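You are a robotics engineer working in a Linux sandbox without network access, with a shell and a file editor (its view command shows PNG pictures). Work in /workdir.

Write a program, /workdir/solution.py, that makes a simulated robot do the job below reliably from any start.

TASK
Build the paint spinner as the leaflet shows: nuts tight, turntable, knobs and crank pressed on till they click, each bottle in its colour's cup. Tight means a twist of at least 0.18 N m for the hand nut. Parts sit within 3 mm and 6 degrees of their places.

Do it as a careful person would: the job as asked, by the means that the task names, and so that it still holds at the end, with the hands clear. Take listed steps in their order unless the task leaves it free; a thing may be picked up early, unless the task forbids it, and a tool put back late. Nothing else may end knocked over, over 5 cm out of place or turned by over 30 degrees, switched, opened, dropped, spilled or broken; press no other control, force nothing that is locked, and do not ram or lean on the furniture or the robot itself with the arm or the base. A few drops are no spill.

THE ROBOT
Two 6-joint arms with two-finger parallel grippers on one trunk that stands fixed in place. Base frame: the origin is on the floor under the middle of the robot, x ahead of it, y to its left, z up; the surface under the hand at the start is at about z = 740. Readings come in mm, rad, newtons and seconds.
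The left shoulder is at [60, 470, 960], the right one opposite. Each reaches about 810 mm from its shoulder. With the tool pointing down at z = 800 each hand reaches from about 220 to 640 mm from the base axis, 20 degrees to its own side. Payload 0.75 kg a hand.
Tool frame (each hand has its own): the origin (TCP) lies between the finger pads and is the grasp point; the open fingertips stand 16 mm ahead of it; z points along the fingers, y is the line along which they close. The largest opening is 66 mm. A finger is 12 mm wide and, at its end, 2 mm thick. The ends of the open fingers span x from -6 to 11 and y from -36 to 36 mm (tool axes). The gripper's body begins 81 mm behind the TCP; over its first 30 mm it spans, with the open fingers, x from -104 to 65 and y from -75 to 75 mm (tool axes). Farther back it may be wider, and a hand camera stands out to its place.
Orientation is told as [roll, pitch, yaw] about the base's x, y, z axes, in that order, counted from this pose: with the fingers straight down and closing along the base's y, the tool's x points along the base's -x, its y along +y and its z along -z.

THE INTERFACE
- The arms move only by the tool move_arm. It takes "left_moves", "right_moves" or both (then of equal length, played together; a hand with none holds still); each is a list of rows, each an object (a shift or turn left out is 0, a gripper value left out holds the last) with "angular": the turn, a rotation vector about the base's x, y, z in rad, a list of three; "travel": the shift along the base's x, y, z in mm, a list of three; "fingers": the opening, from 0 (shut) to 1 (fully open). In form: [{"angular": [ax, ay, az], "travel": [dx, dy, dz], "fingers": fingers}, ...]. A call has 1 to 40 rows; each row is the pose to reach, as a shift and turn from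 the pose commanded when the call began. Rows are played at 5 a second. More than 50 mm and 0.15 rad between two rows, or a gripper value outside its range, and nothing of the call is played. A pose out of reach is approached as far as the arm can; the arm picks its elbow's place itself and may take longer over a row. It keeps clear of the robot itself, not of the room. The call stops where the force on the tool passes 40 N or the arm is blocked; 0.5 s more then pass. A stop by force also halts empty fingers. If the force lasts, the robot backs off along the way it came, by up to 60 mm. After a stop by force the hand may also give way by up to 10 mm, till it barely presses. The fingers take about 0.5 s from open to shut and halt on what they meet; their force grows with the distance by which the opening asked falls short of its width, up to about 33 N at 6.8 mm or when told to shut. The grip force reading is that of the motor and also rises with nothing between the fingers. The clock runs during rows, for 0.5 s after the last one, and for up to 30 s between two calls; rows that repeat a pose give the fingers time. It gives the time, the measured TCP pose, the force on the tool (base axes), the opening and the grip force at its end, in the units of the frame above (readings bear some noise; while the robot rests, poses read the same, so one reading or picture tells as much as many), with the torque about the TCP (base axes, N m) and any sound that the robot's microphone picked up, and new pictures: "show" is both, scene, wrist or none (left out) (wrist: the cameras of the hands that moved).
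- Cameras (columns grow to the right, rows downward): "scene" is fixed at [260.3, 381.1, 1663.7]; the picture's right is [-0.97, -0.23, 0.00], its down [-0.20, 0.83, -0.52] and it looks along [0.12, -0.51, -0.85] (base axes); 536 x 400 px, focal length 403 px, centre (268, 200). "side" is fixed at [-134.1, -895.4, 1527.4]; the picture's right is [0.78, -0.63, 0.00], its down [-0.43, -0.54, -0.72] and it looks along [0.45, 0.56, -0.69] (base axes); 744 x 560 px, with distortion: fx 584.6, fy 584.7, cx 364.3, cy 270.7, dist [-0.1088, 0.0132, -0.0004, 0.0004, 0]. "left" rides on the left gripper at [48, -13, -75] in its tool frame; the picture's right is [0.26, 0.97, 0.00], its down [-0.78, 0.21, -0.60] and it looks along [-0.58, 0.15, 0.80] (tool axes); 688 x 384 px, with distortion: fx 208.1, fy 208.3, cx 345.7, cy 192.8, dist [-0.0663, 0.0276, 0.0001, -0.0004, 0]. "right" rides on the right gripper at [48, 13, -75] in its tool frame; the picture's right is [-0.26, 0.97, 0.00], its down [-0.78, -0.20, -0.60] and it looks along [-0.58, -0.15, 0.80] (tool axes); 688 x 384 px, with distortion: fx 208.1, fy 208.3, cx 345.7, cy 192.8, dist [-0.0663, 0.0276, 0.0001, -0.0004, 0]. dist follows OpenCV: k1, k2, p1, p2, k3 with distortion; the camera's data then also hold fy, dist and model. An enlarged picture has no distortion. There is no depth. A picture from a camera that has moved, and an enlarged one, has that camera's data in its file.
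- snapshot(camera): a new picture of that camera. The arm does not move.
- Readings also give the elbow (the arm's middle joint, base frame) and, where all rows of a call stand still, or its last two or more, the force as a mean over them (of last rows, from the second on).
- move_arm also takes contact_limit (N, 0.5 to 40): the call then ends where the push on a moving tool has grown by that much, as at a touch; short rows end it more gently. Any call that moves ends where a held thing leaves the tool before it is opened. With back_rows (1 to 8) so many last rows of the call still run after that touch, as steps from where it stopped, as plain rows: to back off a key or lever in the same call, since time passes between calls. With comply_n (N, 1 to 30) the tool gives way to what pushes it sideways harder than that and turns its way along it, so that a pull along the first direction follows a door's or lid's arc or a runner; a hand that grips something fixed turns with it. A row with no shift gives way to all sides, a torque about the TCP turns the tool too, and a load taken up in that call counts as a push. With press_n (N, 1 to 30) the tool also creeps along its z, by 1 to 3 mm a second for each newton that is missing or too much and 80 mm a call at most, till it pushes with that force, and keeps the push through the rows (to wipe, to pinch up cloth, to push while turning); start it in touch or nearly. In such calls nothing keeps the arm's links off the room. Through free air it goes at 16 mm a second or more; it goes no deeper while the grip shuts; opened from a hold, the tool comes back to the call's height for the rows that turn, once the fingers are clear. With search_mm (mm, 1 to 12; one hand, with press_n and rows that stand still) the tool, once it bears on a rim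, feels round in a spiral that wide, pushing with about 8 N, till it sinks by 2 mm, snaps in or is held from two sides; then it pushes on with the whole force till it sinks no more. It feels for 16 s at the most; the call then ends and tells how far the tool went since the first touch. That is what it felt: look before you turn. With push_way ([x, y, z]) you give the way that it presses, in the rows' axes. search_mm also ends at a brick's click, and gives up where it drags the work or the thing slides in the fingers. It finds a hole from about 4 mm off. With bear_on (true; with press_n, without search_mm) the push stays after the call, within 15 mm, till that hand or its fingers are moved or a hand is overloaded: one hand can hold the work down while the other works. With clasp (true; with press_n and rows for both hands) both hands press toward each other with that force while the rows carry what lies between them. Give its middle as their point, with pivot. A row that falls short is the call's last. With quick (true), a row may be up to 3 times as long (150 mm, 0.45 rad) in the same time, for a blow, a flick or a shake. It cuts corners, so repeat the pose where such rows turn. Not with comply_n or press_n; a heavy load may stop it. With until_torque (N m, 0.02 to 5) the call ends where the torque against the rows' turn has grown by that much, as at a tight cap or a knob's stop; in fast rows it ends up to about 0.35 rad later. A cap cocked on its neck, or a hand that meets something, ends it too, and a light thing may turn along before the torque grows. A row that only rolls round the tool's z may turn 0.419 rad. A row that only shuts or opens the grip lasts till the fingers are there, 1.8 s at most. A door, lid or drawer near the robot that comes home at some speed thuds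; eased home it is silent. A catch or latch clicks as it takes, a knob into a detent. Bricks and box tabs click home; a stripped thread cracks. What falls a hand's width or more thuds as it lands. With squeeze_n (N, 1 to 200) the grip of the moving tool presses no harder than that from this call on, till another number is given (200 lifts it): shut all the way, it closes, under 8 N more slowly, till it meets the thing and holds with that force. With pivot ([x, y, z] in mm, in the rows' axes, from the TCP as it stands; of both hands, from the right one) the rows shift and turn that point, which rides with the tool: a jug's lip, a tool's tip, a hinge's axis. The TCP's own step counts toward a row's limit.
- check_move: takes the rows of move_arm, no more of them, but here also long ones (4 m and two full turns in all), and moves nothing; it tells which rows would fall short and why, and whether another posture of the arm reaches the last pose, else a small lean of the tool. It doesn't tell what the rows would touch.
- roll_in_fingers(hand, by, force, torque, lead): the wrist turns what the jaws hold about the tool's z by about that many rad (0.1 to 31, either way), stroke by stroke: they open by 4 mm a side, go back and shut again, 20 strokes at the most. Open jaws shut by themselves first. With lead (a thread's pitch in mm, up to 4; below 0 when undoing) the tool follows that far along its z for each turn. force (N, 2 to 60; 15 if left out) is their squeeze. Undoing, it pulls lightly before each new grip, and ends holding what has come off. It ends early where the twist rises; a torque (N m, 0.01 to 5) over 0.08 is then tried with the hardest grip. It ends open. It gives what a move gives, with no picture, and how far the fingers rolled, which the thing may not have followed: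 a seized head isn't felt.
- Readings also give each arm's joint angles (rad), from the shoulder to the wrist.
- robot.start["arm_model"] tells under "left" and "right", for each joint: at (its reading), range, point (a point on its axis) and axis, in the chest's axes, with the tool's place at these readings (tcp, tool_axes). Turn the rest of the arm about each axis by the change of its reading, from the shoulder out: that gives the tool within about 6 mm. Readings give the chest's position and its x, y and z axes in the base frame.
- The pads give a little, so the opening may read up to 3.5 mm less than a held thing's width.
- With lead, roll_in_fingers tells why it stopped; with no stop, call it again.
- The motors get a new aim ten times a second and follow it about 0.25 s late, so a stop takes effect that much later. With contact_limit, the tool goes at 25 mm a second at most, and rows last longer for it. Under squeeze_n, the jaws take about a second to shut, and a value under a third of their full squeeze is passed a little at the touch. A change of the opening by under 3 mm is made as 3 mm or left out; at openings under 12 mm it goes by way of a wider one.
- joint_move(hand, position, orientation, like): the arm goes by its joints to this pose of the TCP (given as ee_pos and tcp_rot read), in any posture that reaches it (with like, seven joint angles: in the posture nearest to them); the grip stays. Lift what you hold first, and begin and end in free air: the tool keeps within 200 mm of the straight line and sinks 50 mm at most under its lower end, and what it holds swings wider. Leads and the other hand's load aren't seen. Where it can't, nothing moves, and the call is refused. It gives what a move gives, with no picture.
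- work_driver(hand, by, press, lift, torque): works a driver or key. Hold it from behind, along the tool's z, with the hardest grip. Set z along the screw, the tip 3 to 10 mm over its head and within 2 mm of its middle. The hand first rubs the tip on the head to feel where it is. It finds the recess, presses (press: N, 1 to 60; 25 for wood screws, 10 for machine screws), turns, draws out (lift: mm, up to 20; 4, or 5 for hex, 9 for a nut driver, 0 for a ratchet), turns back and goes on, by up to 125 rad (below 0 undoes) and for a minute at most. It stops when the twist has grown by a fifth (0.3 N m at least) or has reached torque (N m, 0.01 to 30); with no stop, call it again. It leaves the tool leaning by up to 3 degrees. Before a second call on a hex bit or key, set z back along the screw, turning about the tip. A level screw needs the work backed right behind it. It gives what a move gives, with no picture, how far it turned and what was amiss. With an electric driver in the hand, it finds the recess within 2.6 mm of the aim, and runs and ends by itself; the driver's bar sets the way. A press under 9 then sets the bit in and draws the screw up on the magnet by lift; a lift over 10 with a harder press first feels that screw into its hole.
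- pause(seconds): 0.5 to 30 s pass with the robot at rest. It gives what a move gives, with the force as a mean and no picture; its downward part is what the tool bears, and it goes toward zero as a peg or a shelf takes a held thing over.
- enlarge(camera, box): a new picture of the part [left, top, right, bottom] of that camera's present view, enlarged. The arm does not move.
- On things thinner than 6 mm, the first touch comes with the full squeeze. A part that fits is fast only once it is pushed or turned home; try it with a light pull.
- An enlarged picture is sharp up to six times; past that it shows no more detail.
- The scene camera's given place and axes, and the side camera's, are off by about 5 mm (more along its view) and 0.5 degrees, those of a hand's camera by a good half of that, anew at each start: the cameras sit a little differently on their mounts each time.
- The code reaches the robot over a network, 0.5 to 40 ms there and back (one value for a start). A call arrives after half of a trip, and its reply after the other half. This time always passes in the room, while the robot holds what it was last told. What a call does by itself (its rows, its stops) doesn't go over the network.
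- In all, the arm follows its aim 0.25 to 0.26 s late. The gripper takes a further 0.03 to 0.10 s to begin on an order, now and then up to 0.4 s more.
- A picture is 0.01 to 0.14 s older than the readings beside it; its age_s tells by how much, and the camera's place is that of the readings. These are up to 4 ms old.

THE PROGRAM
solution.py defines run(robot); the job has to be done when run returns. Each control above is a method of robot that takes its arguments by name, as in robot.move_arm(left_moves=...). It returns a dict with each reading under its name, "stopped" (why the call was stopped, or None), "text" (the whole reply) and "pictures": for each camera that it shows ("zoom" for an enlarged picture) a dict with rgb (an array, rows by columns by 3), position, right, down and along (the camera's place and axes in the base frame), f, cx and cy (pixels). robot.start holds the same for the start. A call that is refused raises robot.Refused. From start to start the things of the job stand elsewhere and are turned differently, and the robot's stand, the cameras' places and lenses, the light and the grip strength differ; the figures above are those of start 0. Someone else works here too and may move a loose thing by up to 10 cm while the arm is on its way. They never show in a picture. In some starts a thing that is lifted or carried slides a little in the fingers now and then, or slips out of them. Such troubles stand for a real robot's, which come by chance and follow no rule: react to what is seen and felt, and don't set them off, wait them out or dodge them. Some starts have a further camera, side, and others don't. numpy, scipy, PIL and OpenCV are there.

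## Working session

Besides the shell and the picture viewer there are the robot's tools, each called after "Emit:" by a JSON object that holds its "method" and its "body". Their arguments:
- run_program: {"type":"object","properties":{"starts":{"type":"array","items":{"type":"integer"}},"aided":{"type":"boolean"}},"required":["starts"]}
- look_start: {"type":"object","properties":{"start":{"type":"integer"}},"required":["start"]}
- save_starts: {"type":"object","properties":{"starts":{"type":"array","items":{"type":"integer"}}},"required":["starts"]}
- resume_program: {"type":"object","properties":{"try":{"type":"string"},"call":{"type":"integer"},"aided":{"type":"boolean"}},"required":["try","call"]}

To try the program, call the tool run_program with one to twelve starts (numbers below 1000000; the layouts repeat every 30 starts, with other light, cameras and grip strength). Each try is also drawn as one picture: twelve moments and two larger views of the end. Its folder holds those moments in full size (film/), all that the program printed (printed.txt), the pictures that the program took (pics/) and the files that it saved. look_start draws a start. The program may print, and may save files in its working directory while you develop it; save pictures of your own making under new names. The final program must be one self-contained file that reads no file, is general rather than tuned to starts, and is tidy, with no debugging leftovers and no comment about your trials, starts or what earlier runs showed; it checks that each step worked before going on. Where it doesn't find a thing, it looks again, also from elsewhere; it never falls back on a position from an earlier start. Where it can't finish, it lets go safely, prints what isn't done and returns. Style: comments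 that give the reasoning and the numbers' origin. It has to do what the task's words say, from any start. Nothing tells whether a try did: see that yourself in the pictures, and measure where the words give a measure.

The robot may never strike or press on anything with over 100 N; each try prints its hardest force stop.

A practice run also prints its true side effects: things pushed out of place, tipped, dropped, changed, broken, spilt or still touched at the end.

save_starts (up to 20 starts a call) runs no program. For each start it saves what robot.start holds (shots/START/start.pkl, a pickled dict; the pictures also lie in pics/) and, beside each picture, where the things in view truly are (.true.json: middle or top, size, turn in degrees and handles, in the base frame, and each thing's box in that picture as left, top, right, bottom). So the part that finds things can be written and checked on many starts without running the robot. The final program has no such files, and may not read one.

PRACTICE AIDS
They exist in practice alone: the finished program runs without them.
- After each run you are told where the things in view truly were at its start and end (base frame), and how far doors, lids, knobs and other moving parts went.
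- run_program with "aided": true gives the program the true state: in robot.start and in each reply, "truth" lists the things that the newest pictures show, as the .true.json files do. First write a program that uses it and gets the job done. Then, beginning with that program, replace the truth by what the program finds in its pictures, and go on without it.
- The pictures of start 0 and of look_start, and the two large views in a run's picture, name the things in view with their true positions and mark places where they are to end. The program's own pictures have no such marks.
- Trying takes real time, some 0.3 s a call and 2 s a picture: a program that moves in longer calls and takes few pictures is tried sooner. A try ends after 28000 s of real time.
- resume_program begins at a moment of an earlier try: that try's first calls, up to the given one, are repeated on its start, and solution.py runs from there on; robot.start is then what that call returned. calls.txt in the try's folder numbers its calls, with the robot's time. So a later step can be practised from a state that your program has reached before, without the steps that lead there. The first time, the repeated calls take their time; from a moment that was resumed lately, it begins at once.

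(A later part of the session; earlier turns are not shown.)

```bash
cd /workdir && cat src/c_parts.py src/c_arm.py
```

```text
# ---------------------------------------------------------------------------------------------
# The kit. Sizes (mm) and colours were measured in the hand cameras' pictures. A part's frame has
# its origin in the middle of its foot and z along its axis.
# ---------------------------------------------------------------------------------------------

TABLE, MAT, PLATE = 740.0, 746.0, 748.0     # heights of the table, the parts' mats and the base's top
WOOD = np.array([160, 135, 98], np.float32)     # the table's colour, by which the cameras are balanced
HUES = {        # hue and its half width in degrees, least saturation
    "red": (358, 12, 0.34), "orange": (24, 7, 0.56), "yellow": (49, 8, 0.52), "green": (125, 22, 0.3),
    "teal": (175, 14, 0.3), "blue": (215, 15, 0.36), "purple": (268, 16, 0.26), "pink": (340, 11, 0.22),
}


def ramp(x, zero, one):
    return np.clip((x - zero) / (one - zero), 0, 1)


def colour_match(name, h, s, v):
    band = lambda middle, half: ramp(abs(wrap(h - middle, 360)), half + 6, half - 2)
    if name in HUES:
        middle, half, least = HUES[name]
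        return band(middle, half) * ramp(s, least - 0.06, least + 0.06) * ramp(v, 0.05, 0.1)
    blueness = s * np.cos(np.radians(h - 218))
    if name == "plate":
        return ramp(v, 0.68, 0.6) * ramp(v, 0.15, 0.2) * ramp(blueness, -0.06, 0) * ramp(s, 0.35, 0.25)
    if name == "white":
        return ramp(s, 0.2, 0.13) * ramp(v, 0.5, 0.62)
    if name == "black":
        return ramp(v, 0.36, 0.27) * ramp(s, 0.3, 0.2)
    if name == "wood":
        return band(36, 5) * ramp(s, 0.22, 0.28) * ramp(s, 0.58, 0.52) * ramp(v, 0.15, 0.22)
    if name == "mat":
        return band(12, 16) * ramp(s, 0.04, 0.08) * ramp(s, 0.3, 0.24) * ramp(v, 0.12, 0.18) * ramp(v, 0.62, 0.55)
    return 0 * h


PIN_Y = 10.1                                    # the pins and posts stand in a row along the base's x
CRANK_X, DOUBLE_X, SPINDLE_X, POST_X = 75.3, 15.1, -45.1, 137.5
PIN_TOP, POST_TOP, CUP_TOP = 28.2, 54.5, 17.5
CUPS = {"red": (48.2, -63), "yellow": (90.3, -63), "blue": (132.4, -63)}
WHEEL = [(41.6, 3.1), (45, 2.1), (47.3, 0.82)]      # the flanks of the 30-tooth wheels
PINION = [(11.6, 2.16), (15, 2.29), (17.5, 0.84)]   # and of the 10-tooth pinions


def rod(r, z0, z1, bevel):
    return [(r, z0), (r, z1 - bevel), (r - bevel, z1), (0, z1)]


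def base_shape():
    shape = Shape().sheet(154.7, 84.8, "plate")
    for x in (CRANK_X, DOUBLE_X, SPINDLE_X):
        shape.lathe(rod(3, 0, PIN_TOP, 1.6), "steel", (x, PIN_Y), skip=(0, 1))
    for x in (-POST_X, POST_X):
        shape.lathe(rod(3, 0, POST_TOP, 1.3), "steel", (x, PIN_Y), skip=(0, 1))
    for colour, place in CUPS.items():
        shape.lathe([(15.8, 0), (15.8, CUP_TOP), (12.6, CUP_TOP), (12.6, 0)], colour, place, skip=(3,))
    return shape


def bridge_shape():
    shape = Shape().block((-150, -23.1, 0), (150, 23.1, 5.8), "green")
    shape.lathe([(12.55, 5.8), (12.55, 12), (8.1, 12), (8.1, 7)], "green", (SPINDLE_X, 0), skip=(3,))
    for x, r in ((CRANK_X, 10.15), (-POST_X, 3.1), (POST_X, 3.1)):
        shape.lathe([(r + 1, 5.82), (r, 5.82), (r, 5.5)], "green", (x, 0), skip=(0, 2))
    return shape


def nut_shape():
    shape = Shape().teeth(12, [(11.9, 3.05), (12.7, 0.3)], 0.3, 14.7, "black")
    shape.lathe([(12.7, 0.5), (12.7, 14)], "black", skip=(0, 1))
    return shape.lathe([(5, 14.8), (3.15, 14.8), (3.15, 12)], "black", skip=(0, 2))


def bottle_shape(colour):
    return (Shape().lathe([(0, 0), (11, 0), (11.9, 1), (11.9, 46), (7.6, 51.7)], colour, skip=(4,))
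            .lathe([(7.6, 51.7), (7.6, 61), (4, 61), (1.9, 75), (0, 75)], "white"))


BASE = base_shape()
SHAPES = {
    "crank gear": Shape().teeth(30, WHEEL, 2.2, 10, "red")
    .lathe([(9.3, 10), (9.3, 50.6), (8.7, 51.2)] + rod(6, 51.2, 60, 0.8), "red"),
    "double gear": Shape().teeth(30, WHEEL, 13.5, 21.2, "yellow")
    .lathe([(9.85, 21.2), (9.85, 32.7), (3.2, 32.7), (3.2, 21.2)], "yellow", skip=(3,)),
    "spindle": Shape().teeth(10, PINION, 11.9, 21.8, "blue").lathe([(0, 0), (10.4, 0), (10.4, 11.9)], "blue", skip=(2,))
    .lathe([(7.95, 21.8), (7.95, 52.9), (7.35, 53.5)] + rod(5.4, 53.5, 63.8, 0.8), "blue"),
    "spacer": Shape().lathe([(3.4, 0), (8.6, 0), (9, 0.5), (9, 33.3), (8.6, 33.8), (3.4, 33.8), (3.4, 0)], "white", skip=(2, 3)),
    "bridge": bridge_shape(),
    "nut": nut_shape(),
    "guard": Shape().lathe([(13.6, 0), (67.6, 0), (75.1, 44), (71.9, 44), (65.2, 3), (13.6, 3), (13.6, 0)], "teal"),
    "turntable": Shape().lathe([(0, 0), (38, 0), (38, 3), (8.75, 3), (8, 20.7), (0, 20.7)], "purple"),
    "dish": Shape().lathe([(9.5, 0.3), (40.9, 0), (54.3, 14), (40.7, 0.6), (9.5, 0.3)], "white", skip=(1,)),
    "knob": Shape().lathe([(0, 0), (18.05, 0), (18.05, 2), (13, 2), (13, 20.6), (12.05, 22.55), (0, 22.55)], "pink"),
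    "crank": Shape().lathe([(0, 0)] + rod(10.55, 0, 15.8, 1.2), "orange").block((8, -7.1, 0), (35.7, 7.1, 8.4), "orange")
    .lathe(rod(4.05, 8.4, 21, 0.6), "orange", (29.6, 0)),
    "grip": Shape().lathe([(4.6, 8), (4.6, 0), (6.9, 0), (7.85, 1), (7.85, 25.4), (6.8, 27.4), (0, 27.4)], "black", skip=(0,)),
    **{colour + " bottle": bottle_shape(colour) for colour in CUPS},
}


# The ways in which each part can rest, as turns from upright about its y (or x) in degrees: the
# faces of its convex hull that have its centre of mass above them.
RESTS = {
    "crank gear": [0, 130], "double gear": [0, 180], "spindle": [0, 105], "spacer": [0, 90], "bridge": [0],
    "nut": [0, 20, 90], "guard": [0], "turntable": [0, 149], "dish": [0], "knob": [0, 104, 180],
    "crank": [0, (90, 0), (-90, 0), 190], "grip": [0, 90, 180], **{colour + " bottle": [0, 90] for colour in CUPS},
}
TEETH = {"crank gear": 30, "double gear": 30, "spindle": 10, "nut": 12}
NOT_ROUND = ("bridge", "crank")


def colour_of(kind):
    return SHAPES[kind].cone_colours[0]


def resting(kind, rest, yaw, place):
    """The pose of a part that rests so, with its middle over the place."""
    shape = SHAPES[kind]
    about_x, about_y = np.radians(rest if isinstance(rest, tuple) else (0, rest))
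    R = rz(yaw) @ ry(about_y) @ rx(about_x)
    return pose(R, place - np.r_[(R @ shape.middle)[:2], (shape.points @ R[2]).min()])


# A finger's sections, from its silhouettes in the other hand's camera: z, least and greatest x,
# and how far it reaches outward from its pad. Then the rest of the hand, as boxes.
FINGER = np.array([(16, -6, 8, 2.5), (6, -7, 11, 6.5), (-14, -14, 15, 15.5), (-34, -22, 20, 23.5),
                   (-49, -28, 28, 26), (-70, -21, 21, 27)])
HAND_BOXES = [((-35, -78, -97), (25, 78, -71)), ((40, -24, -90), (65, 24, -69)), ((-42, -28, -132), (20, 28, -71)),
              ((-118, -28, -125), (-85, 28, -93)), ((-85, -28, -130), (-42, 28, -103)), ((-42, -42, -230), (42, 42, -143))]


def finger_points(opening, heights):
    """Points round both fingers at these values of the tool's z."""
    low, high, thick = (np.interp(-np.asarray(heights), -FINGER[:, 0], FINGER[:, k]) for k in (1, 2, 3))
    ring = [np.c_[low + (high - low) * along, opening / 2 + thick * out, heights]
            for along in (0, 0.33, 0.67, 1) for out in (0, 0.5, 1) if along in (0, 1) or out != 0.5]
    return np.concatenate(ring), np.concatenate(ring) * (1, -1, 1)


# ---------------------------------------------------------------------------------------------
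# The arms: geometry (from robot.start["arm_model"]) and motion against the joints' friction.
# ---------------------------------------------------------------------------------------------

SHOULDER = {"right": np.array([60.0, -470, 960]), "left": np.array([60.0, 470, 960])}
UPPER_ARM, FOREARM, HAND = np.array([59.55, 0, 300.0]), 300.0, 199.7
DOWN = np.diag([-1.0, 1, -1])                                   # the tool's axes at roll = pitch = yaw = 0
WRIST_TO_TOOL = np.array([[0, 0, 1.0], [0, 1, 0], [-1, 0, 0]])
# The joint ranges, less a margin; the elbow and the wrist's pitch also stay off their straight
# positions, where small moves of the tool need large moves of the joints.
JOINT_LOW = np.array([-2.9, -1.7, 0.46, -2.6, 0.2, -2.88])
JOINT_HIGH = np.array([2.9, 1.18, 2.95, 2.6, 2.1, 2.88])
WIDE_OPEN = 66.0


def links(side, q):
    """The elbow, the wrist and the tool's pose at these joint angles."""
    A = rz(q[0]) @ ry(q[1])
    B = A @ ry(q[2] - np.pi / 2)
    W = B @ rx(q[3]) @ ry(q[4]) @ rx(q[5])
    elbow = SHOULDER[side] + A @ UPPER_ARM
    wrist = elbow + B[:, 0] * FOREARM
    return elbow, wrist, pose(W @ WRIST_TO_TOOL, wrist + W[:, 0] * HAND)


def forward(side, q):
    return links(side, q)[2]


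def inverse(side, M):
    """Joint angles, elbow up, for one tool pose or a stack of them; a straight elbow if too far."""
    w = M[..., :3, 3] - M[..., :3, 2] * HAND - SHOULDER[side]
    upper, bend = np.linalg.norm(UPPER_ARM), np.arctan2(UPPER_ARM[0], UPPER_ARM[2])
    d = np.minimum(np.linalg.norm(w, axis=-1), upper + FOREARM - 0.01)
    q0 = np.arctan2(w[..., 1], w[..., 0])
    q1 = (np.arctan2(np.hypot(w[..., 0], w[..., 1]), w[..., 2]) - bend
          - np.arccos(np.clip((upper ** 2 + d ** 2 - FOREARM ** 2) / (2 * upper * d), -1, 1)))
    q2 = np.pi + bend - np.arccos(np.clip((upper ** 2 + FOREARM ** 2 - d ** 2) / (2 * upper * FOREARM), -1, 1))
    B = Rotation.from_euler("ZY", np.stack([q0, q1 + q2 - np.pi / 2], -1)).as_matrix()
    W = np.swapaxes(B, -1, -2) @ M[..., :3, :3] @ WRIST_TO_TOOL.T
    return np.stack([q0, q1, q2, np.arctan2(W[..., 1, 0], -W[..., 2, 0]), np.arccos(np.clip(W[..., 0, 0], -1, 1)),
                     np.arctan2(W[..., 0, 1], W[..., 0, 2])], -1)


def jacobian(side, q):
    """The tool's turn and shift (base axes) for each rad of each joint."""
    elbow, wrist, M = links(side, q)
    A = rz(q[0])
    B = A @ ry(q[1] + q[2] - np.pi / 2)
    axes = np.array([UPWARD, A[:, 1], A[:, 1], B[:, 0], (B @ rx(q[3]))[:, 1], M[:3, 2]])
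    points = np.array([SHOULDER[side], SHOULDER[side], elbow, wrist, wrist, wrist])
    return np.r_[axes.T, np.cross(axes, M[:3, 3] - points).T]


def hand_axes(yaw, lean=0.0):
    """Fingers down, closing level; a positive lean points them outward along the yaw."""
    return rz(yaw) @ ry(-lean) @ DOWN


def between(A, B, share):
    return pose(rot(rotvec(B[:3, :3] @ A[:3, :3].T) * share) @ A[:3, :3], A[:3, 3] + (B[:3, 3] - A[:3, 3]) * share)


def gap(A, B):
    return np.linalg.norm(A[:3, 3] - B[:3, 3]), np.linalg.norm(rotvec(A[:3, :3] @ B[:3, :3].T))


def lag(side, q):
    """How far each joint's command has to lead it in a slow move: a share for the arm's weight
    and one against the way it turns, for friction. Both were measured over the work space."""
    _, wrist, M = links(side, q)
    outward = rz(q[0])[:, 0]
    reach = (wrist + 100 * M[:3, 2] - SHOULDER[side]) @ outward
    weight = np.array([0, -0.0485 * reach, -6, 1, -1 - 5 * M[:3, 2] @ outward, 0])
    friction = np.array([2, 9 + 0.0205 * reach, 7, 1.5, 3.5, 2])
    return weight / 1000, friction / 1000


class Arm:
    """Moves an arm by its joints, with their lag added to every command."""

    def __init__(self, robot, side):
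        self.robot, self.side = robot, side
        self.offset = np.zeros(6)               # true joint angles less their readings
        self.squeeze = None
        self.read(robot.start)
        self.command = self.q.copy()
        self.told_mount = inv(self.tool) @ camera_pose(robot.start["pictures"][side])
        self.mount, self.mount_doubt = self.told_mount.copy(), 5.0
        self.balance, self.woods = np.full(3, 1 / 255, np.float32), []

    def read(self, reply):
        self.reply = reply
        R = Rotation.from_euler("xyz", reply[self.side + "_tcp_rot"]).as_matrix() @ DOWN
        self.q = inverse(self.side, pose(R, reply[self.side + "_ee_pos"]))
        self.width = reply[self.side + "_grip_width"]
        self.force = np.array(reply.get(self.side + "_mean force", reply[self.side + "_force"]))

    @property
    def tool(self):
        return forward(self.side, self.q + self.offset)

    def joints_for(self, M):
        return inverse(self.side, M) - self.offset

    def send(self, commands, opening=None, **options):
        """Plays joint commands as rows, split where a step is longer than a row may be."""
        steps, last = [], self.command
        for command in commands:
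            far, turn = gap(forward(self.side, last), forward(self.side, command))
            count = int(max(far / 46, turn / 0.14)) + 1
            steps += [last + (command - last) * (k + 1) / count for k in range(count)]
            last = command
        for k in range(0, len(steps), 40):
            start, rows = forward(self.side, self.command), []
            for command in steps[k:k + 40]:
                d = difference(forward(self.side, command), start)
                rows.append({"angular": d[:3].tolist(), "travel": d[3:].tolist()})
                if opening is not None:
                    rows[-1]["fingers"] = float(np.clip(opening / WIDE_OPEN, 0, 1))
            self.read(self.robot.move_arm(**{self.side + "_moves": rows}, **options))
            if self.reply["stopped"]:               # the robot then holds the pose that it has got to
                self.command = self.q.copy()
                return False
            self.command = command
        return True

    def follow(self, path, opening=None, learn=True, **options):
        """Plays joint angles, one set for each row. The robot doesn't report its command, so
        after a free move it is taken to lead each joint that has turned by just that joint's lag."""
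        commands, last, lead, way = [], self.q, self.command - self.q, np.zeros(6)
        for q in path:
            moving = abs(q - last) > 0.001
            way, last = np.where(moving, np.sign(q - last), way), np.where(moving, q, last)
            weight, friction = lag(self.side, last)
            lead = np.where(way != 0, weight + way * friction, lead)
            commands.append(last + lead)
        done = self.send(commands, opening, **options)
        if done and learn:
            self.command = np.where(way != 0, self.q + lead, self.command)
        return done

    def line(self, goal, step):
        """Joint angles along a straight line to a tool pose, in rows of this many mm."""
        start = self.tool
        far, turn = gap(start, goal)
        count = int(max(far, turn * 300) / step) + 1
        return [self.joints_for(between(start, goal, (k + 1) / count)) for k in range(count)]

    def move(self, goal, step=8.0, opening=None, **options):
        return self.follow(self.line(goal, step), opening, **options)

    def settle(self, goal, within=0.6, tries=4):
        """Corrects the pose till the tool is where it belongs."""
        for _ in range(tries):
            far, turn = gap(self.tool, goal)
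            if max(far, turn * 150) < within or not self.move(goal, 4):
                break

    def swing_to(self, q, opening=None):
        """A fast move in free air, straight in the joints, with a soft start and end."""
        middle = forward(self.side, (self.q + q) / 2)
        far = gap(forward(self.side, self.q), middle)[0] + gap(middle, forward(self.side, q))[0]
        count = int(max(far / 40, abs(q - self.q).max() / 0.12)) + 1
        shares = np.r_[0.4, np.arange(1, count), count - 0.35, count - 0.1, count] / count
        return self.follow([self.q + (q - self.q) * s for s in np.sort(shares)], opening, learn=False)

    def fingers(self, opening, squeeze=None):
        options = {}
        if squeeze is not None and squeeze != self.squeeze:
            self.squeeze = options["squeeze_n"] = squeeze
        return self.send([self.command], opening, **options)

    def look(self, X=None, size=None):
        """An enlarged picture that is size mm high at the place X; else the camera's whole view."""
        lens = self.robot.start["pictures"][self.side]
        whole = np.array(lens["rgb"].shape[1::-1], float)
        corner, span = np.zeros(2), whole
        if X is not None:
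            x, y, z = apply(inv(self.tool @ self.mount), X)
            z = max(z, 20)
            span = whole * np.clip(size * lens["f"] / z / whole[1], 1 / 6, 1)
            bend = 1 + lens["dist"][0] * min((x * x + y * y) / z ** 2, 1)
            middle = np.array([x, y]) / z * bend * lens["f"] + (lens["cx"], lens["cy"])
            corner = np.clip(middle - span / 2, 0, whole - span)
        picture = self.robot.enlarge(camera=self.side, box=np.r_[corner, corner + span].tolist())["pictures"]["zoom"]
        self.q = inverse(self.side, camera_pose(picture) @ inv(self.told_mount))
        return View(picture, self)

    def viewpoint(self, X, distance, R):
        """The tool pose with these axes from which the camera sees X clear of the fingers."""
        return pose(R, X - R @ (CLEAR_SIGHT * distance + self.mount[:3, 3]))


CLEAR_SIGHT = unit([-0.24, 0, 1])       # in the tool's axes: between the picture's top and the fingers
```

```bash
cd /workdir && cat src/d_see.py src/e_cal.py src/f_start.py src/g_find.py
```

```text
# ---------------------------------------------------------------------------------------------
# Pictures, and fitting a shape's pose to them.
# ---------------------------------------------------------------------------------------------

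def sample(image, uv):
    """The image's values at any array of pixel positions."""
    flat = uv.reshape(len(uv), -1, 2).astype(np.float32)
    values = cv2.remap(image, flat[..., 0], flat[..., 1], cv2.INTER_LINEAR, borderMode=cv2.BORDER_REPLICATE)
    return values.reshape(uv.shape[:-1] + image.shape[2:])


def camera_pose(picture):
    axes = np.array([picture["right"], picture["down"], picture["along"]]).T
    return pose(Rotation.from_matrix(axes).as_matrix(), picture["position"])


GRAIN_FLOOR = 0.12      # of the slope of the root of the pixel values: well above the cameras' noise


class View:
    """An enlarged (and so undistorted) picture from a hand's camera."""

    def __init__(self, picture, arm):
        self.arm, self.opening, self.q = arm, arm.width, arm.q
        self.f, self.centre = picture["f"], np.array([picture["cx"], picture["cy"]]) - 0.5
        self.rgb = cv2.GaussianBlur(picture["rgb"].astype(np.float32), (0, 0), 0.8)
        self.size = np.array(self.rgb.shape[1::-1])
        self.maps = {}
        self.update()

    def update(self):
        """Places the camera by the arm's present calibration, and marks what the fingers hide."""
        self.tool = forward(self.arm.side, self.q + self.arm.offset)
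        self.pose = self.tool @ self.arm.mount
        self.eye = self.pose[:3, 3]
        self.hidden = np.zeros(self.rgb.shape[:2], np.uint8)
        doubt = np.r_[np.eye(3), -np.eye(3)] * self.arm.mount_doubt
        for heights in zip(FINGER[:-1, 0], FINGER[1:, 0]):
            for X in finger_points(self.opening, heights):
                uv = self.project(apply(self.tool, (X[:, None] + doubt).reshape(-1, 3)))
                cv2.fillConvexPoly(self.hidden, cv2.convexHull(np.clip(uv, -2e4, 2e4).astype(np.int32)), 1)

    def shrunk(self, factor):
        """The same view with so many times fewer pixels each way."""
        if factor <= 1:
            return self
        if factor not in self.maps:
            small = self.maps[factor] = copy.copy(self)
            small.size, small.maps = self.size // factor, {}
            small.rgb, small.hidden = (cv2.resize(image[:small.size[1] * factor, :small.size[0] * factor],
                                                  tuple(small.size), interpolation=cv2.INTER_AREA)
                                       for image in (self.rgb, self.hidden))
            small.f, small.centre = self.f / factor, (self.centre + 0.5) / factor - 0.5
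        self.maps[factor].pose, self.maps[factor].eye = self.pose, self.eye
        return self.maps[factor]

    def grain(self):
        """The direction of the edges at each pixel, as cosine and sine of twice their normal's
        angle; near zero where there is no edge."""
        if "grain" not in self.maps:
            level = np.sqrt(self.rgb + 10)              # makes edges in the dark count alike
            dx, dy = (cv2.Sobel(level, cv2.CV_32F, *order) / 8 for order in ((1, 0), (0, 1)))
            xx, yy, xy = (dx * dx).sum(2), (dy * dy).sum(2), (dx * dy).sum(2)
            self.maps["grain"] = np.dstack([xx - yy, 2 * xy]) / (xx + yy + GRAIN_FLOOR ** 2)[..., None]
        return self.maps["grain"]

    def project(self, X):
        X = (X - self.eye) @ self.pose[:3, :3]
        return X[..., :2] / np.maximum(X[..., 2:], 1) * self.f + self.centre

    def rays(self, uv):
        xy = (np.asarray(uv) - self.centre) / self.f
        return unit(np.concatenate([xy, np.ones_like(xy[..., :1])], -1)) @ self.pose[:3, :3].T

    def at_height(self, uv, z):
        rays = self.rays(uv)
        return self.eye + rays * (z - self.eye[2]) / np.minimum(rays[..., 2:], -1e-3)

    def shows(self, uv, margin=2):
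        inside = ((uv >= margin) & (uv < self.size - 1 - margin)).all(-1)
        column, row = np.moveaxis(np.clip(uv + 0.5, 0, self.size - 1).astype(int), -1, 0)
        return inside & (self.hidden[row, column] == 0)

    def scale(self, X):
        """Pixels for a millimetre at this place."""
        return self.f / max((X - self.eye) @ self.pose[:3, 2], 30)

    def colour(self, name):
        """How well each pixel fits the named colour, from 0 to 1."""
        if name not in self.maps:
            if "hsv" not in self.maps:
                self.maps["hsv"] = cv2.split(cv2.cvtColor(self.rgb * self.arm.balance, cv2.COLOR_RGB2HSV))
            self.maps[name] = colour_match(name, *self.maps["hsv"]).astype(np.float32)
        return self.maps[name]

    def note_wood(self):
        """Balances the camera's colours by the table's, over all views so far."""
        rgb = self.rgb[::4, ::4]
        h, s, v = cv2.split(cv2.cvtColor(rgb / 255, cv2.COLOR_RGB2HSV))
        wood = (h > 22) & (h < 60) & (s > 0.25) & (s < 0.65) & (v > 0.3)
        if wood.mean() > 0.05:
            self.arm.woods.append(np.median(rgb[wood], axis=0))
            self.arm.balance = (WOOD / np.median(self.arm.woods, axis=0) / 255).astype(np.float32)

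    def colours_at(self, names, uv):
        """The match with each point's own colour; the points run along the first axis."""
        values = np.zeros(uv.shape[:-1], np.float32)
        for name in set(names):
            values[names == name] = sample(self.colour(name), uv[names == name])
        return values


class Edges:
    """The points of a shape's edges that a view shows, with their normals in the picture."""

    def __init__(self, view, shape, M, others=(), spacing=5.0):
        eye = apply(inv(M), view.eye)
        X, along, outward, names = shape.edges(eye, spacing / view.scale(M[:3, 3]))
        uv = view.project(apply(M, X))
        keep = view.shows(uv)
        self.share = keep.mean()                # of the edges, those in the picture and past the fingers
        far = np.linalg.norm(X - eye, axis=1)
        keep[keep] = shape.hit(eye, unit(X[keep] - eye)) > far[keep] - 0.6
        for other, N in others:
            keep[keep] = other.hit(apply(inv(N), view.eye), view.rays(uv[keep]) @ N[:3, :3]) > far[keep] - 1.5
        self.X, self.uv, self.names = apply(M, X[keep]), uv[keep], names[keep]
        self.normal = unit(view.project(self.X + along[keep] @ M[:3, :3].T * 0.1) - self.uv)[:, ::-1] * (1, -1)
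        out = view.project(self.X + outward[keep] @ M[:3, :3].T * 0.1) - self.uv
        self.normal *= np.where((out * self.normal).sum(1) < 0, -1, 1)[:, None]
        beside = view.rays(self.uv + 1.5 * self.normal) @ M[:3, :3]
        self.outline = outward[keep].any(1) & (self.names != "steel") & (shape.hit(eye, beside, self.names) == np.inf)

    def across(self, steps):
        return self.uv[:, None] + self.normal[:, None] * np.asarray(steps)[None, :, None]

    def along_grain(self, view, uv):
        """From 1 where the picture has an edge of each point's direction to -1 across it."""
        x, y = self.normal.T
        return np.einsum("n...k,nk->n...", sample(view.grain(), uv), np.c_[x * x - y * y, 2 * x * y])

    def by_colour(self, view, reach):
        """How far out along each normal the shape's colour ends, and how clearly."""
        steps = np.arange(-reach - 3, reach + 4)
        uv = self.across(steps)
        total = np.cumsum(view.colours_at(self.names, uv), axis=1)
        drop = (2 * total[:, 3:-3] - total[:, :-6] - total[:, 6:]) / 3 * view.shows(uv[:, 3:-3], 0)
        best = (drop * np.exp(-(steps[3:-3] / reach) ** 2)).argmax(1)
        return steps[best + 3] + 0.5, ramp(drop[np.arange(len(best)), best], 0.15, 0.6) * self.outline

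    def by_gradient(self, view, reach):
        """How far along each normal the nearest clear edge lies, to a fraction of a pixel."""
        steps = np.arange(-reach - 1, reach + 1.1, 0.5)
        values = sample(view.rgb, self.across(steps))
        slope = np.linalg.norm(values[:, 2:] - values[:, :-2], axis=2)
        slope /= np.sqrt((values[:, 1:-1].mean(2) + 15) / 120)      # an edge in the dark is fainter
        a, b, c = slope[:, :-2], slope[:, 1:-1], slope[:, 2:]
        merit = ((b >= c) & (b > a)) * np.minimum(b, 25) * np.exp(-1.4 * (steps[2:-2] / reach) ** 2)
        best = np.arange(len(b)), merit.argmax(1)
        a, b, c = a[best], b[best], c[best]
        found = steps[best[1] + 2] + 0.25 * (a - c) / np.minimum(a - 2 * b + c, -1e-6) * (merit[best] > 0)
        return found, ramp(b, 2, 10) * (merit[best] > 0)

    def slopes(self, view, origin):
        """Pixels along the normals for each rad about the origin and each mm."""
        X = (self.X - view.eye) @ view.pose[:3, :3]
        G = np.c_[self.normal, -(self.normal * X[:, :2]).sum(1) / X[:, 2]] * view.f / X[:, 2:] @ view.pose[:3, :3].T
        return np.c_[np.cross(self.X - origin, G), G]


def moved(M, d):
    """M turned about its own origin and shifted, both in the base's axes."""
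    return pose(rot(d[:3]) @ M[:3, :3], M[:3, 3] + d[3:])


def difference(M, N):
    return np.r_[rotvec(M[:3, :3] @ N[:3, :3].T), M[:3, 3] - N[:3, 3]]


def belief(turn, place, axes=np.eye(3)):
    """The information in a guess with these standard deviations about and along the axes."""
    A = np.kron(np.eye(2), axes)
    return A @ np.diag(1 / np.r_[np.broadcast_to(turn, 3), np.broadcast_to(place, 3)] ** 2.0) @ A.T


COARSE, FINE = (24, 12, 6), (4, 3, 2)       # reaches of the search in pixels, round by round


def fit(views, shape, M, prior, rounds=COARSE + FINE, others=(), guess=None):
    """The pose that lays the shape's edges on the pictures', and the information in it.
    Long reaches go by colour, which has few false edges; short ones by the sharper gradient."""
    guess, information = M if guess is None else guess, np.zeros((6, 6))
    for reach in rounds:
        rows = []
        for view in views:
            edges = Edges(view, shape, M, others)
            if len(edges.X) >= 8:
                found, weight = (edges.by_colour if reach > 4 else edges.by_gradient)(view, reach)
                # The shapes are good to 0.15 mm, and neighbouring points err alike: count 40 at most.
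                noise = np.hypot(0.22 * reach, 0.15 * view.scale(M[:3, 3]))
                rows.append(np.c_[edges.slopes(view, M[:3, 3]), found,
                                  weight / max(weight.sum() / 40, 1) / noise ** 2])
        if not rows:
            break
        rows = np.concatenate(rows)
        J, found, weight = rows[:, :6], rows[:, 6], rows[:, 7]
        d, pull = np.zeros(6), prior @ difference(M, guess)
        for width in reach * np.array([1, 0.6, 0.4, 0.4]):
            w = weight / (1 + ((found - J @ d) / width) ** 2) ** 2
            information = J.T @ (J * w[:, None])
            d = np.linalg.solve(information + prior, J.T @ (w * found) - pull)
        M = moved(M, d)
    return M, information


def agreement(view, shape, M, others=()):
    """The shares of the edges that the picture bears out, of the outline at which the colour
    ends, and of the shape that is in view."""
    edges = Edges(view, shape, M, others)
    if edges.outline.sum() < 6:
        return 0.0, 0.0, 0.0
    slack = np.clip(0.45 * view.scale(M[:3, 3]), 0.9, 2.5)
    found, weight = edges.by_gradient(view, 3)
    inner, outer = view.colours_at(edges.names, edges.across([-1.2 - slack, 1.2 + slack]))[edges.outline].T
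    borne_out = (abs(found) < slack) * (weight > 0) * ramp(edges.along_grain(view, edges.uv), 0, 0.5)
    return np.mean(borne_out), np.mean(inner - outer), edges.share


def swing_into_place(view, shape, M, angle):
    """Tries turns of the camera up to this angle, and moves the shape to where its colours fit best."""
    edges = Edges(view, shape, M, spacing=9)
    if edges.outline.sum() < 6:
        return M
    gap = max(0.12 * angle * view.f, 2)
    rays, names = view.rays(edges.across([-gap, gap]))[edges.outline], edges.names[edges.outline]
    x, y, z = np.meshgrid(*(np.linspace(-angle, angle, n) for n in (15, 15, 5)))
    sight = swing(view.pose[:3, 2], unit(M[:3, 3] - view.eye)) @ view.pose[:3, :3]
    turns = Rotation.from_rotvec(np.c_[x.ravel(), y.ravel(), z.ravel()] @ sight.T).as_matrix()
    uv = view.project(view.eye + 100 * np.einsum("tij,nkj->ntki", turns, rays))
    match = view.colours_at(names, uv)
    best = turns[((match[..., 0] - match[..., 1]) * view.shows(uv).all(-1)).sum(0).argmax()]
    return pose(best, view.eye - best @ view.eye) @ M


def slide_into_place(view, shape, M, reach):
    """Slides the shape across the picture by up to reach mm, at its own height, to where its
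    edges and colours fit best. Returns how well they do, and the pose."""
    middle = apply(M, shape.middle)
    edges = Edges(view, shape, M, spacing=max(3, shape.size * view.scale(middle) / 25))
    if edges.outline.sum() < 8:
        return 0, M
    count = min(int(reach * view.scale(middle) / 1.5) + 1, 20)
    steps = np.stack(np.meshgrid(*[np.arange(-count, count + 1) * 1.5] * 2), -1).reshape(-1, 2)
    uv = edges.uv[:, None] + steps
    shown, outline = view.shows(uv), edges.outline
    inner, outer = (view.colours_at(edges.names[outline], uv[outline] + k * edges.normal[outline, None]) for k in (-2, 2))
    merit = ((edges.along_grain(view, uv) * shown).mean(0) + 0.5 * ((inner - outer) * shown[outline]).mean(0))
    target = view.at_height(view.project(middle) + steps[merit.argmax()], middle[2])
    return merit.max() * min(edges.share + 0.4, 1), moved(M, np.r_[0, 0, 0, target - middle])


# ---------------------------------------------------------------------------------------------
# Calibration. The hands lie some degrees off their readings because each joint's zero is off.
# Sightings of the base from many postures give these zeros and the cameras' places on the hands.
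# ---------------------------------------------------------------------------------------------

JOINT_SCATTER = 0.0009      # rad: what a joint's reading errs by, beyond its zero


def calibrate(arms, sightings, base):
    """Sets the arms' offsets and mounts and returns the base's pose, by least squares. A sighting
    is a view, the base's pose in that camera and that pose's covariance in the camera's axes."""
    sigma = np.r_[np.tile([0.05] * 6 + [0.006] * 3 + [3.0] * 3, len(arms)), 10, 1e3, 1e3]
    misfits = []
    for _ in range(6):
        state = np.r_[np.concatenate([np.r_[a.offset, to_twist(inv(a.told_mount) @ a.mount)] for a in arms]), 0, 0, 0]
        H, g, misfits = np.diag(sigma ** -2.0), -state / sigma ** 2, []
        for view, seen, covariance in sightings:
            arm, k = view.arm, 12 * arms.index(view.arm)
            tool = forward(arm.side, view.q + arm.offset)
            camera = tool @ arm.mount
            M, R = camera @ seen, camera[:3, :3]
            joints = adjoint(pose(None, tool[:3, 3] - M[:3, 3])) @ jacobian(arm.side, view.q + arm.offset)
            J = np.zeros((6, len(sigma)))
            J[:, k:k + 6], J[:, k + 6:k + 12] = joints, adjoint(pose(R, camera[:3, 3] - M[:3, 3]))
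            J[2:5, -3:] = -np.eye(3)
            axes, miss = np.kron(np.eye(2), R), difference(M, base)
            W = np.linalg.inv(axes @ covariance @ axes.T + joints @ joints.T * JOINT_SCATTER ** 2)
            misfits.append(miss @ W @ miss)
            W /= 1 + misfits[-1] / 30                   # a false sighting counts for little
            H += J.T @ W @ J
            g -= J.T @ W @ miss
        d = np.linalg.solve(H, g)
        for k, arm in zip((0, 12), arms):
            arm.offset = arm.offset + d[k:k + 6]
            arm.mount = arm.mount @ from_twist(d[k + 6:k + 12])
        base = moved(base, np.r_[0, 0, d[-3:], 0])
    return base, np.array(misfits), np.sqrt(np.diag(np.linalg.inv(H)))


def sight_base(view, base):
    """A sighting of the base from its expected pose, which may be 7 degrees off; or None."""
    loose = belief(0.1, 25)
    for M in (base, swing_into_place(view, BASE, base, 0.13)):
        M, information = fit([view], BASE, M, loose)
        edges, colours, share = agreement(view, BASE, M)
        if edges > 0.5 and colours > 0.4 and share > 0.4:
            axes = np.kron(np.eye(2), view.pose[:3, :3])
            return view, inv(view.pose) @ M, axes.T @ np.linalg.inv(information + loose / 100) @ axes
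    return None


def spot_base(view):
    """A sighting of the base from its plate's colour alone, or None."""
    found = []
    mask = cv2.morphologyEx((view.colour("plate") > 0.5).astype(np.uint8), cv2.MORPH_OPEN, np.ones((5, 5)))
    for outline in cv2.findContours(mask & (1 - view.hidden), cv2.RETR_EXTERNAL, cv2.CHAIN_APPROX_NONE)[0]:
        middle, sides, angle = cv2.minAreaRect(view.at_height(outline[:, 0], PLATE)[:, :2].astype(np.float32))
        if 220 < max(sides) < 420 and 120 < min(sides) < 240:
            for half_turn in (0, 180):
                yaw = np.radians(angle + half_turn + 90 * (sides[0] < sides[1]))
                found.append(sight_base(view, pose(rz(yaw), (*middle, PLATE))))
    found = [sighting for sighting in found if sighting]
    return max(found, key=lambda s: sum(agreement(view, BASE, view.pose @ s[1])[:2]), default=None)


def looking_from(arm, wrist, X, roll):
    """Joint angles with the wrist at that place and the camera on X."""
    R = swing(-UPWARD, unit(X - wrist)) @ hand_axes(heading(X - SHOULDER[arm.side]) + roll)
    for _ in range(4):
        R = swing(R @ CLEAR_SIGHT, unit(X - wrist - R @ (arm.mount[:3, 3] + (0, 0, HAND)))) @ R
    return arm.joints_for(pose(R, wrist + R[:, 2] * HAND))


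def within_range(q):
    return ((q > JOINT_LOW) & (q < JOINT_HIGH)).all(-1)


# Where the wrist goes for the calibration, well above all things on the table: its distance from
# the shoulder, its bearing from the base's (toward the robot's middle), its height and the hand's roll.
CALIBRATION_POSES = [(330, 0, 1130, 0), (450, 0.25, 1170, -0.7), (230, 0.1, 1120, -1.6), (380, -0.1, 1260, -2.4),
                     (300, -0.6, 1130, -0.6), (470, 0, 1220, 0), (430, -0.25, 1150, 0.9), (250, -0.45, 1200, 1.9),
                     (420, 0, 1290, 2.5), (280, 0.4, 1230, 0.6)]
PARKED = {"right": np.array([-0.5, -0.5, 1.9, 0, 1.6, 0]), "left": np.array([0.5, -0.5, 1.9, 0, 1.6, 0])}


class Failure(Exception):
    """A step that can't be done."""


def find_base(arm, views):
    """Looks over the table from high up till the base shows."""
    for bearing, reach in ((0.5, 480), (0.9, 560), (0.1, 480), (0.5, 680), (0.5, 330), (1.2, 560), (-0.3, 480)):
        way = rz(bearing)[:, 0]
        X = np.r_[(SHOULDER[arm.side] + way * reach)[:2], PLATE]
        arm.swing_to(looking_from(arm, SHOULDER[arm.side] + way * 0.6 * reach + (0, 0, 340), X, 0), WIDE_OPEN)
        view = arm.look(X, 520)
        view.note_wood()
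        views.append(view)
        sighting = spot_base(view)
        if sighting:
            M = view.pose @ sighting[1]
            return pose(rz(heading(M[:3, 0])), (*M[:2, 3], PLATE))
    raise Failure("the base wasn't found")


def calibrate_arms(arms, views):
    """Finds the base, calibrates both arms on it and returns its pose."""
    right, left = arms
    left.swing_to(PARKED["left"], WIDE_OPEN)
    base, sightings = find_base(right, views), []
    for arm, inward in ((right, 1), (left, -1)):
        count = len(sightings)
        bearing = heading(base[:3, 3] - SHOULDER[arm.side])
        for reach, aside, height, roll in CALIBRATION_POSES:
            wrist = np.r_[(SHOULDER[arm.side] + rz(bearing + inward * aside)[:, 0] * reach)[:2], height]
            q = looking_from(arm, wrist, base[:3, 3], roll)
            if within_range(q):
                arm.swing_to(q)
                view = arm.look(base[:3, 3], 300)
                view.note_wood()
                views.append(view)
                sighting = sight_base(view, base)
                if sighting:
                    sightings.append(sighting)
                    base = calibrate(arms, sightings, base)[0]
        if len(sightings) < count + 4:
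            raise Failure(f"the {arm.side} hand's camera couldn't be calibrated")
        arm.mount_doubt = 1.5
        arm.swing_to(PARKED[arm.side])
    for view in views:
        view.update()
    return base


# ---------------------------------------------------------------------------------------------
# Finding the parts.
# ---------------------------------------------------------------------------------------------

def resting_belief(M, tilt, height=3.0):
    """What is known of a part on the table before it is seen: nearly level, and about how high."""
    return belief((tilt, tilt, 0.5), (15, 15, height))


def merit_of(views, kind, M, others=()):
    """How well the views bear a part's pose out: about 0.8 where it is right, under 0.5 elsewhere."""
    edges, colours, shares = np.array([agreement(view, SHAPES[kind], M, others) for view in views]).T
    weight = 0.25 if colour_of(kind) in ("black", "white") else 0.5     # these differ little from the mats
    return ((1 - weight) * edges + weight * np.minimum(1.3 * colours, 1)) @ shares / max(shares.sum(), 0.6)


def best_phase(views, kind, M, others=()):
    """A gear's pose, turned about its axis to where its teeth are."""
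    turns = [M @ pose(rz(2 * np.pi * k / 8 / TEETH[kind])) for k in range(-4, 4)]
    return max(turns, key=lambda N: sum(agreement(view, SHAPES[kind], N, others)[0] for view in views))


def sharpen(views, kind, M, prior, others=(), coarse=True):
    """Fits a part that is within a few mm of its pose, first in pictures in which it is small."""
    shape, guess = SHAPES[kind], M
    for pixels_a_mm in (0.8, 1.6, 3.5, 9)[0 if coarse else 1:]:
        small = [view.shrunk(int(round(view.scale(M[:3, 3]) / pixels_a_mm))) for view in views]
        if kind in TEETH and pixels_a_mm == 1.6:
            M = best_phase(small, kind, M, others)
            guess = guess @ pose(rz(heading((inv(guess) @ M)[:3, 0])))
        M, information = fit(small, shape, M, prior, (3, 3), others, guess)
    return M, information


def recognise(view, kind, place, reach, rests=None):
    """The best pose for this kind of part within reach of a place, and its merit."""
    shape, tried = SHAPES[kind], []
    small = view.shrunk(int(round(view.scale(place) / np.clip(40 / shape.size, 0.6, 1.5))))
    for rest in rests or RESTS[kind]:
        if rest in (0, 180) and kind not in NOT_ROUND:
            yaws = np.arange(4) * np.pi / 2 / TEETH[kind] if kind in TEETH else [0]
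        else:
            yaws = np.radians(np.arange(0, 360, 5 if kind == "bridge" else 45 if rest == 20 else 15))
        for yaw in yaws:
            M = resting(kind, rest, yaw, np.r_[place[:2], (TABLE + MAT) / 2 + 1])
            middle = apply(M, shape.middle)
            M = moved(M, np.r_[0, 0, 0, view.at_height(view.project(place), middle[2]) - middle])
            tried.append(slide_into_place(small, shape, M, reach))
    best = [sharpen([view], kind, M, resting_belief(M, 0.12))[0] for _, M in sorted(tried, key=lambda t: -t[0])[:3]]
    return max(((merit_of([view], kind, M), M) for M in best), key=lambda t: t[0])
```

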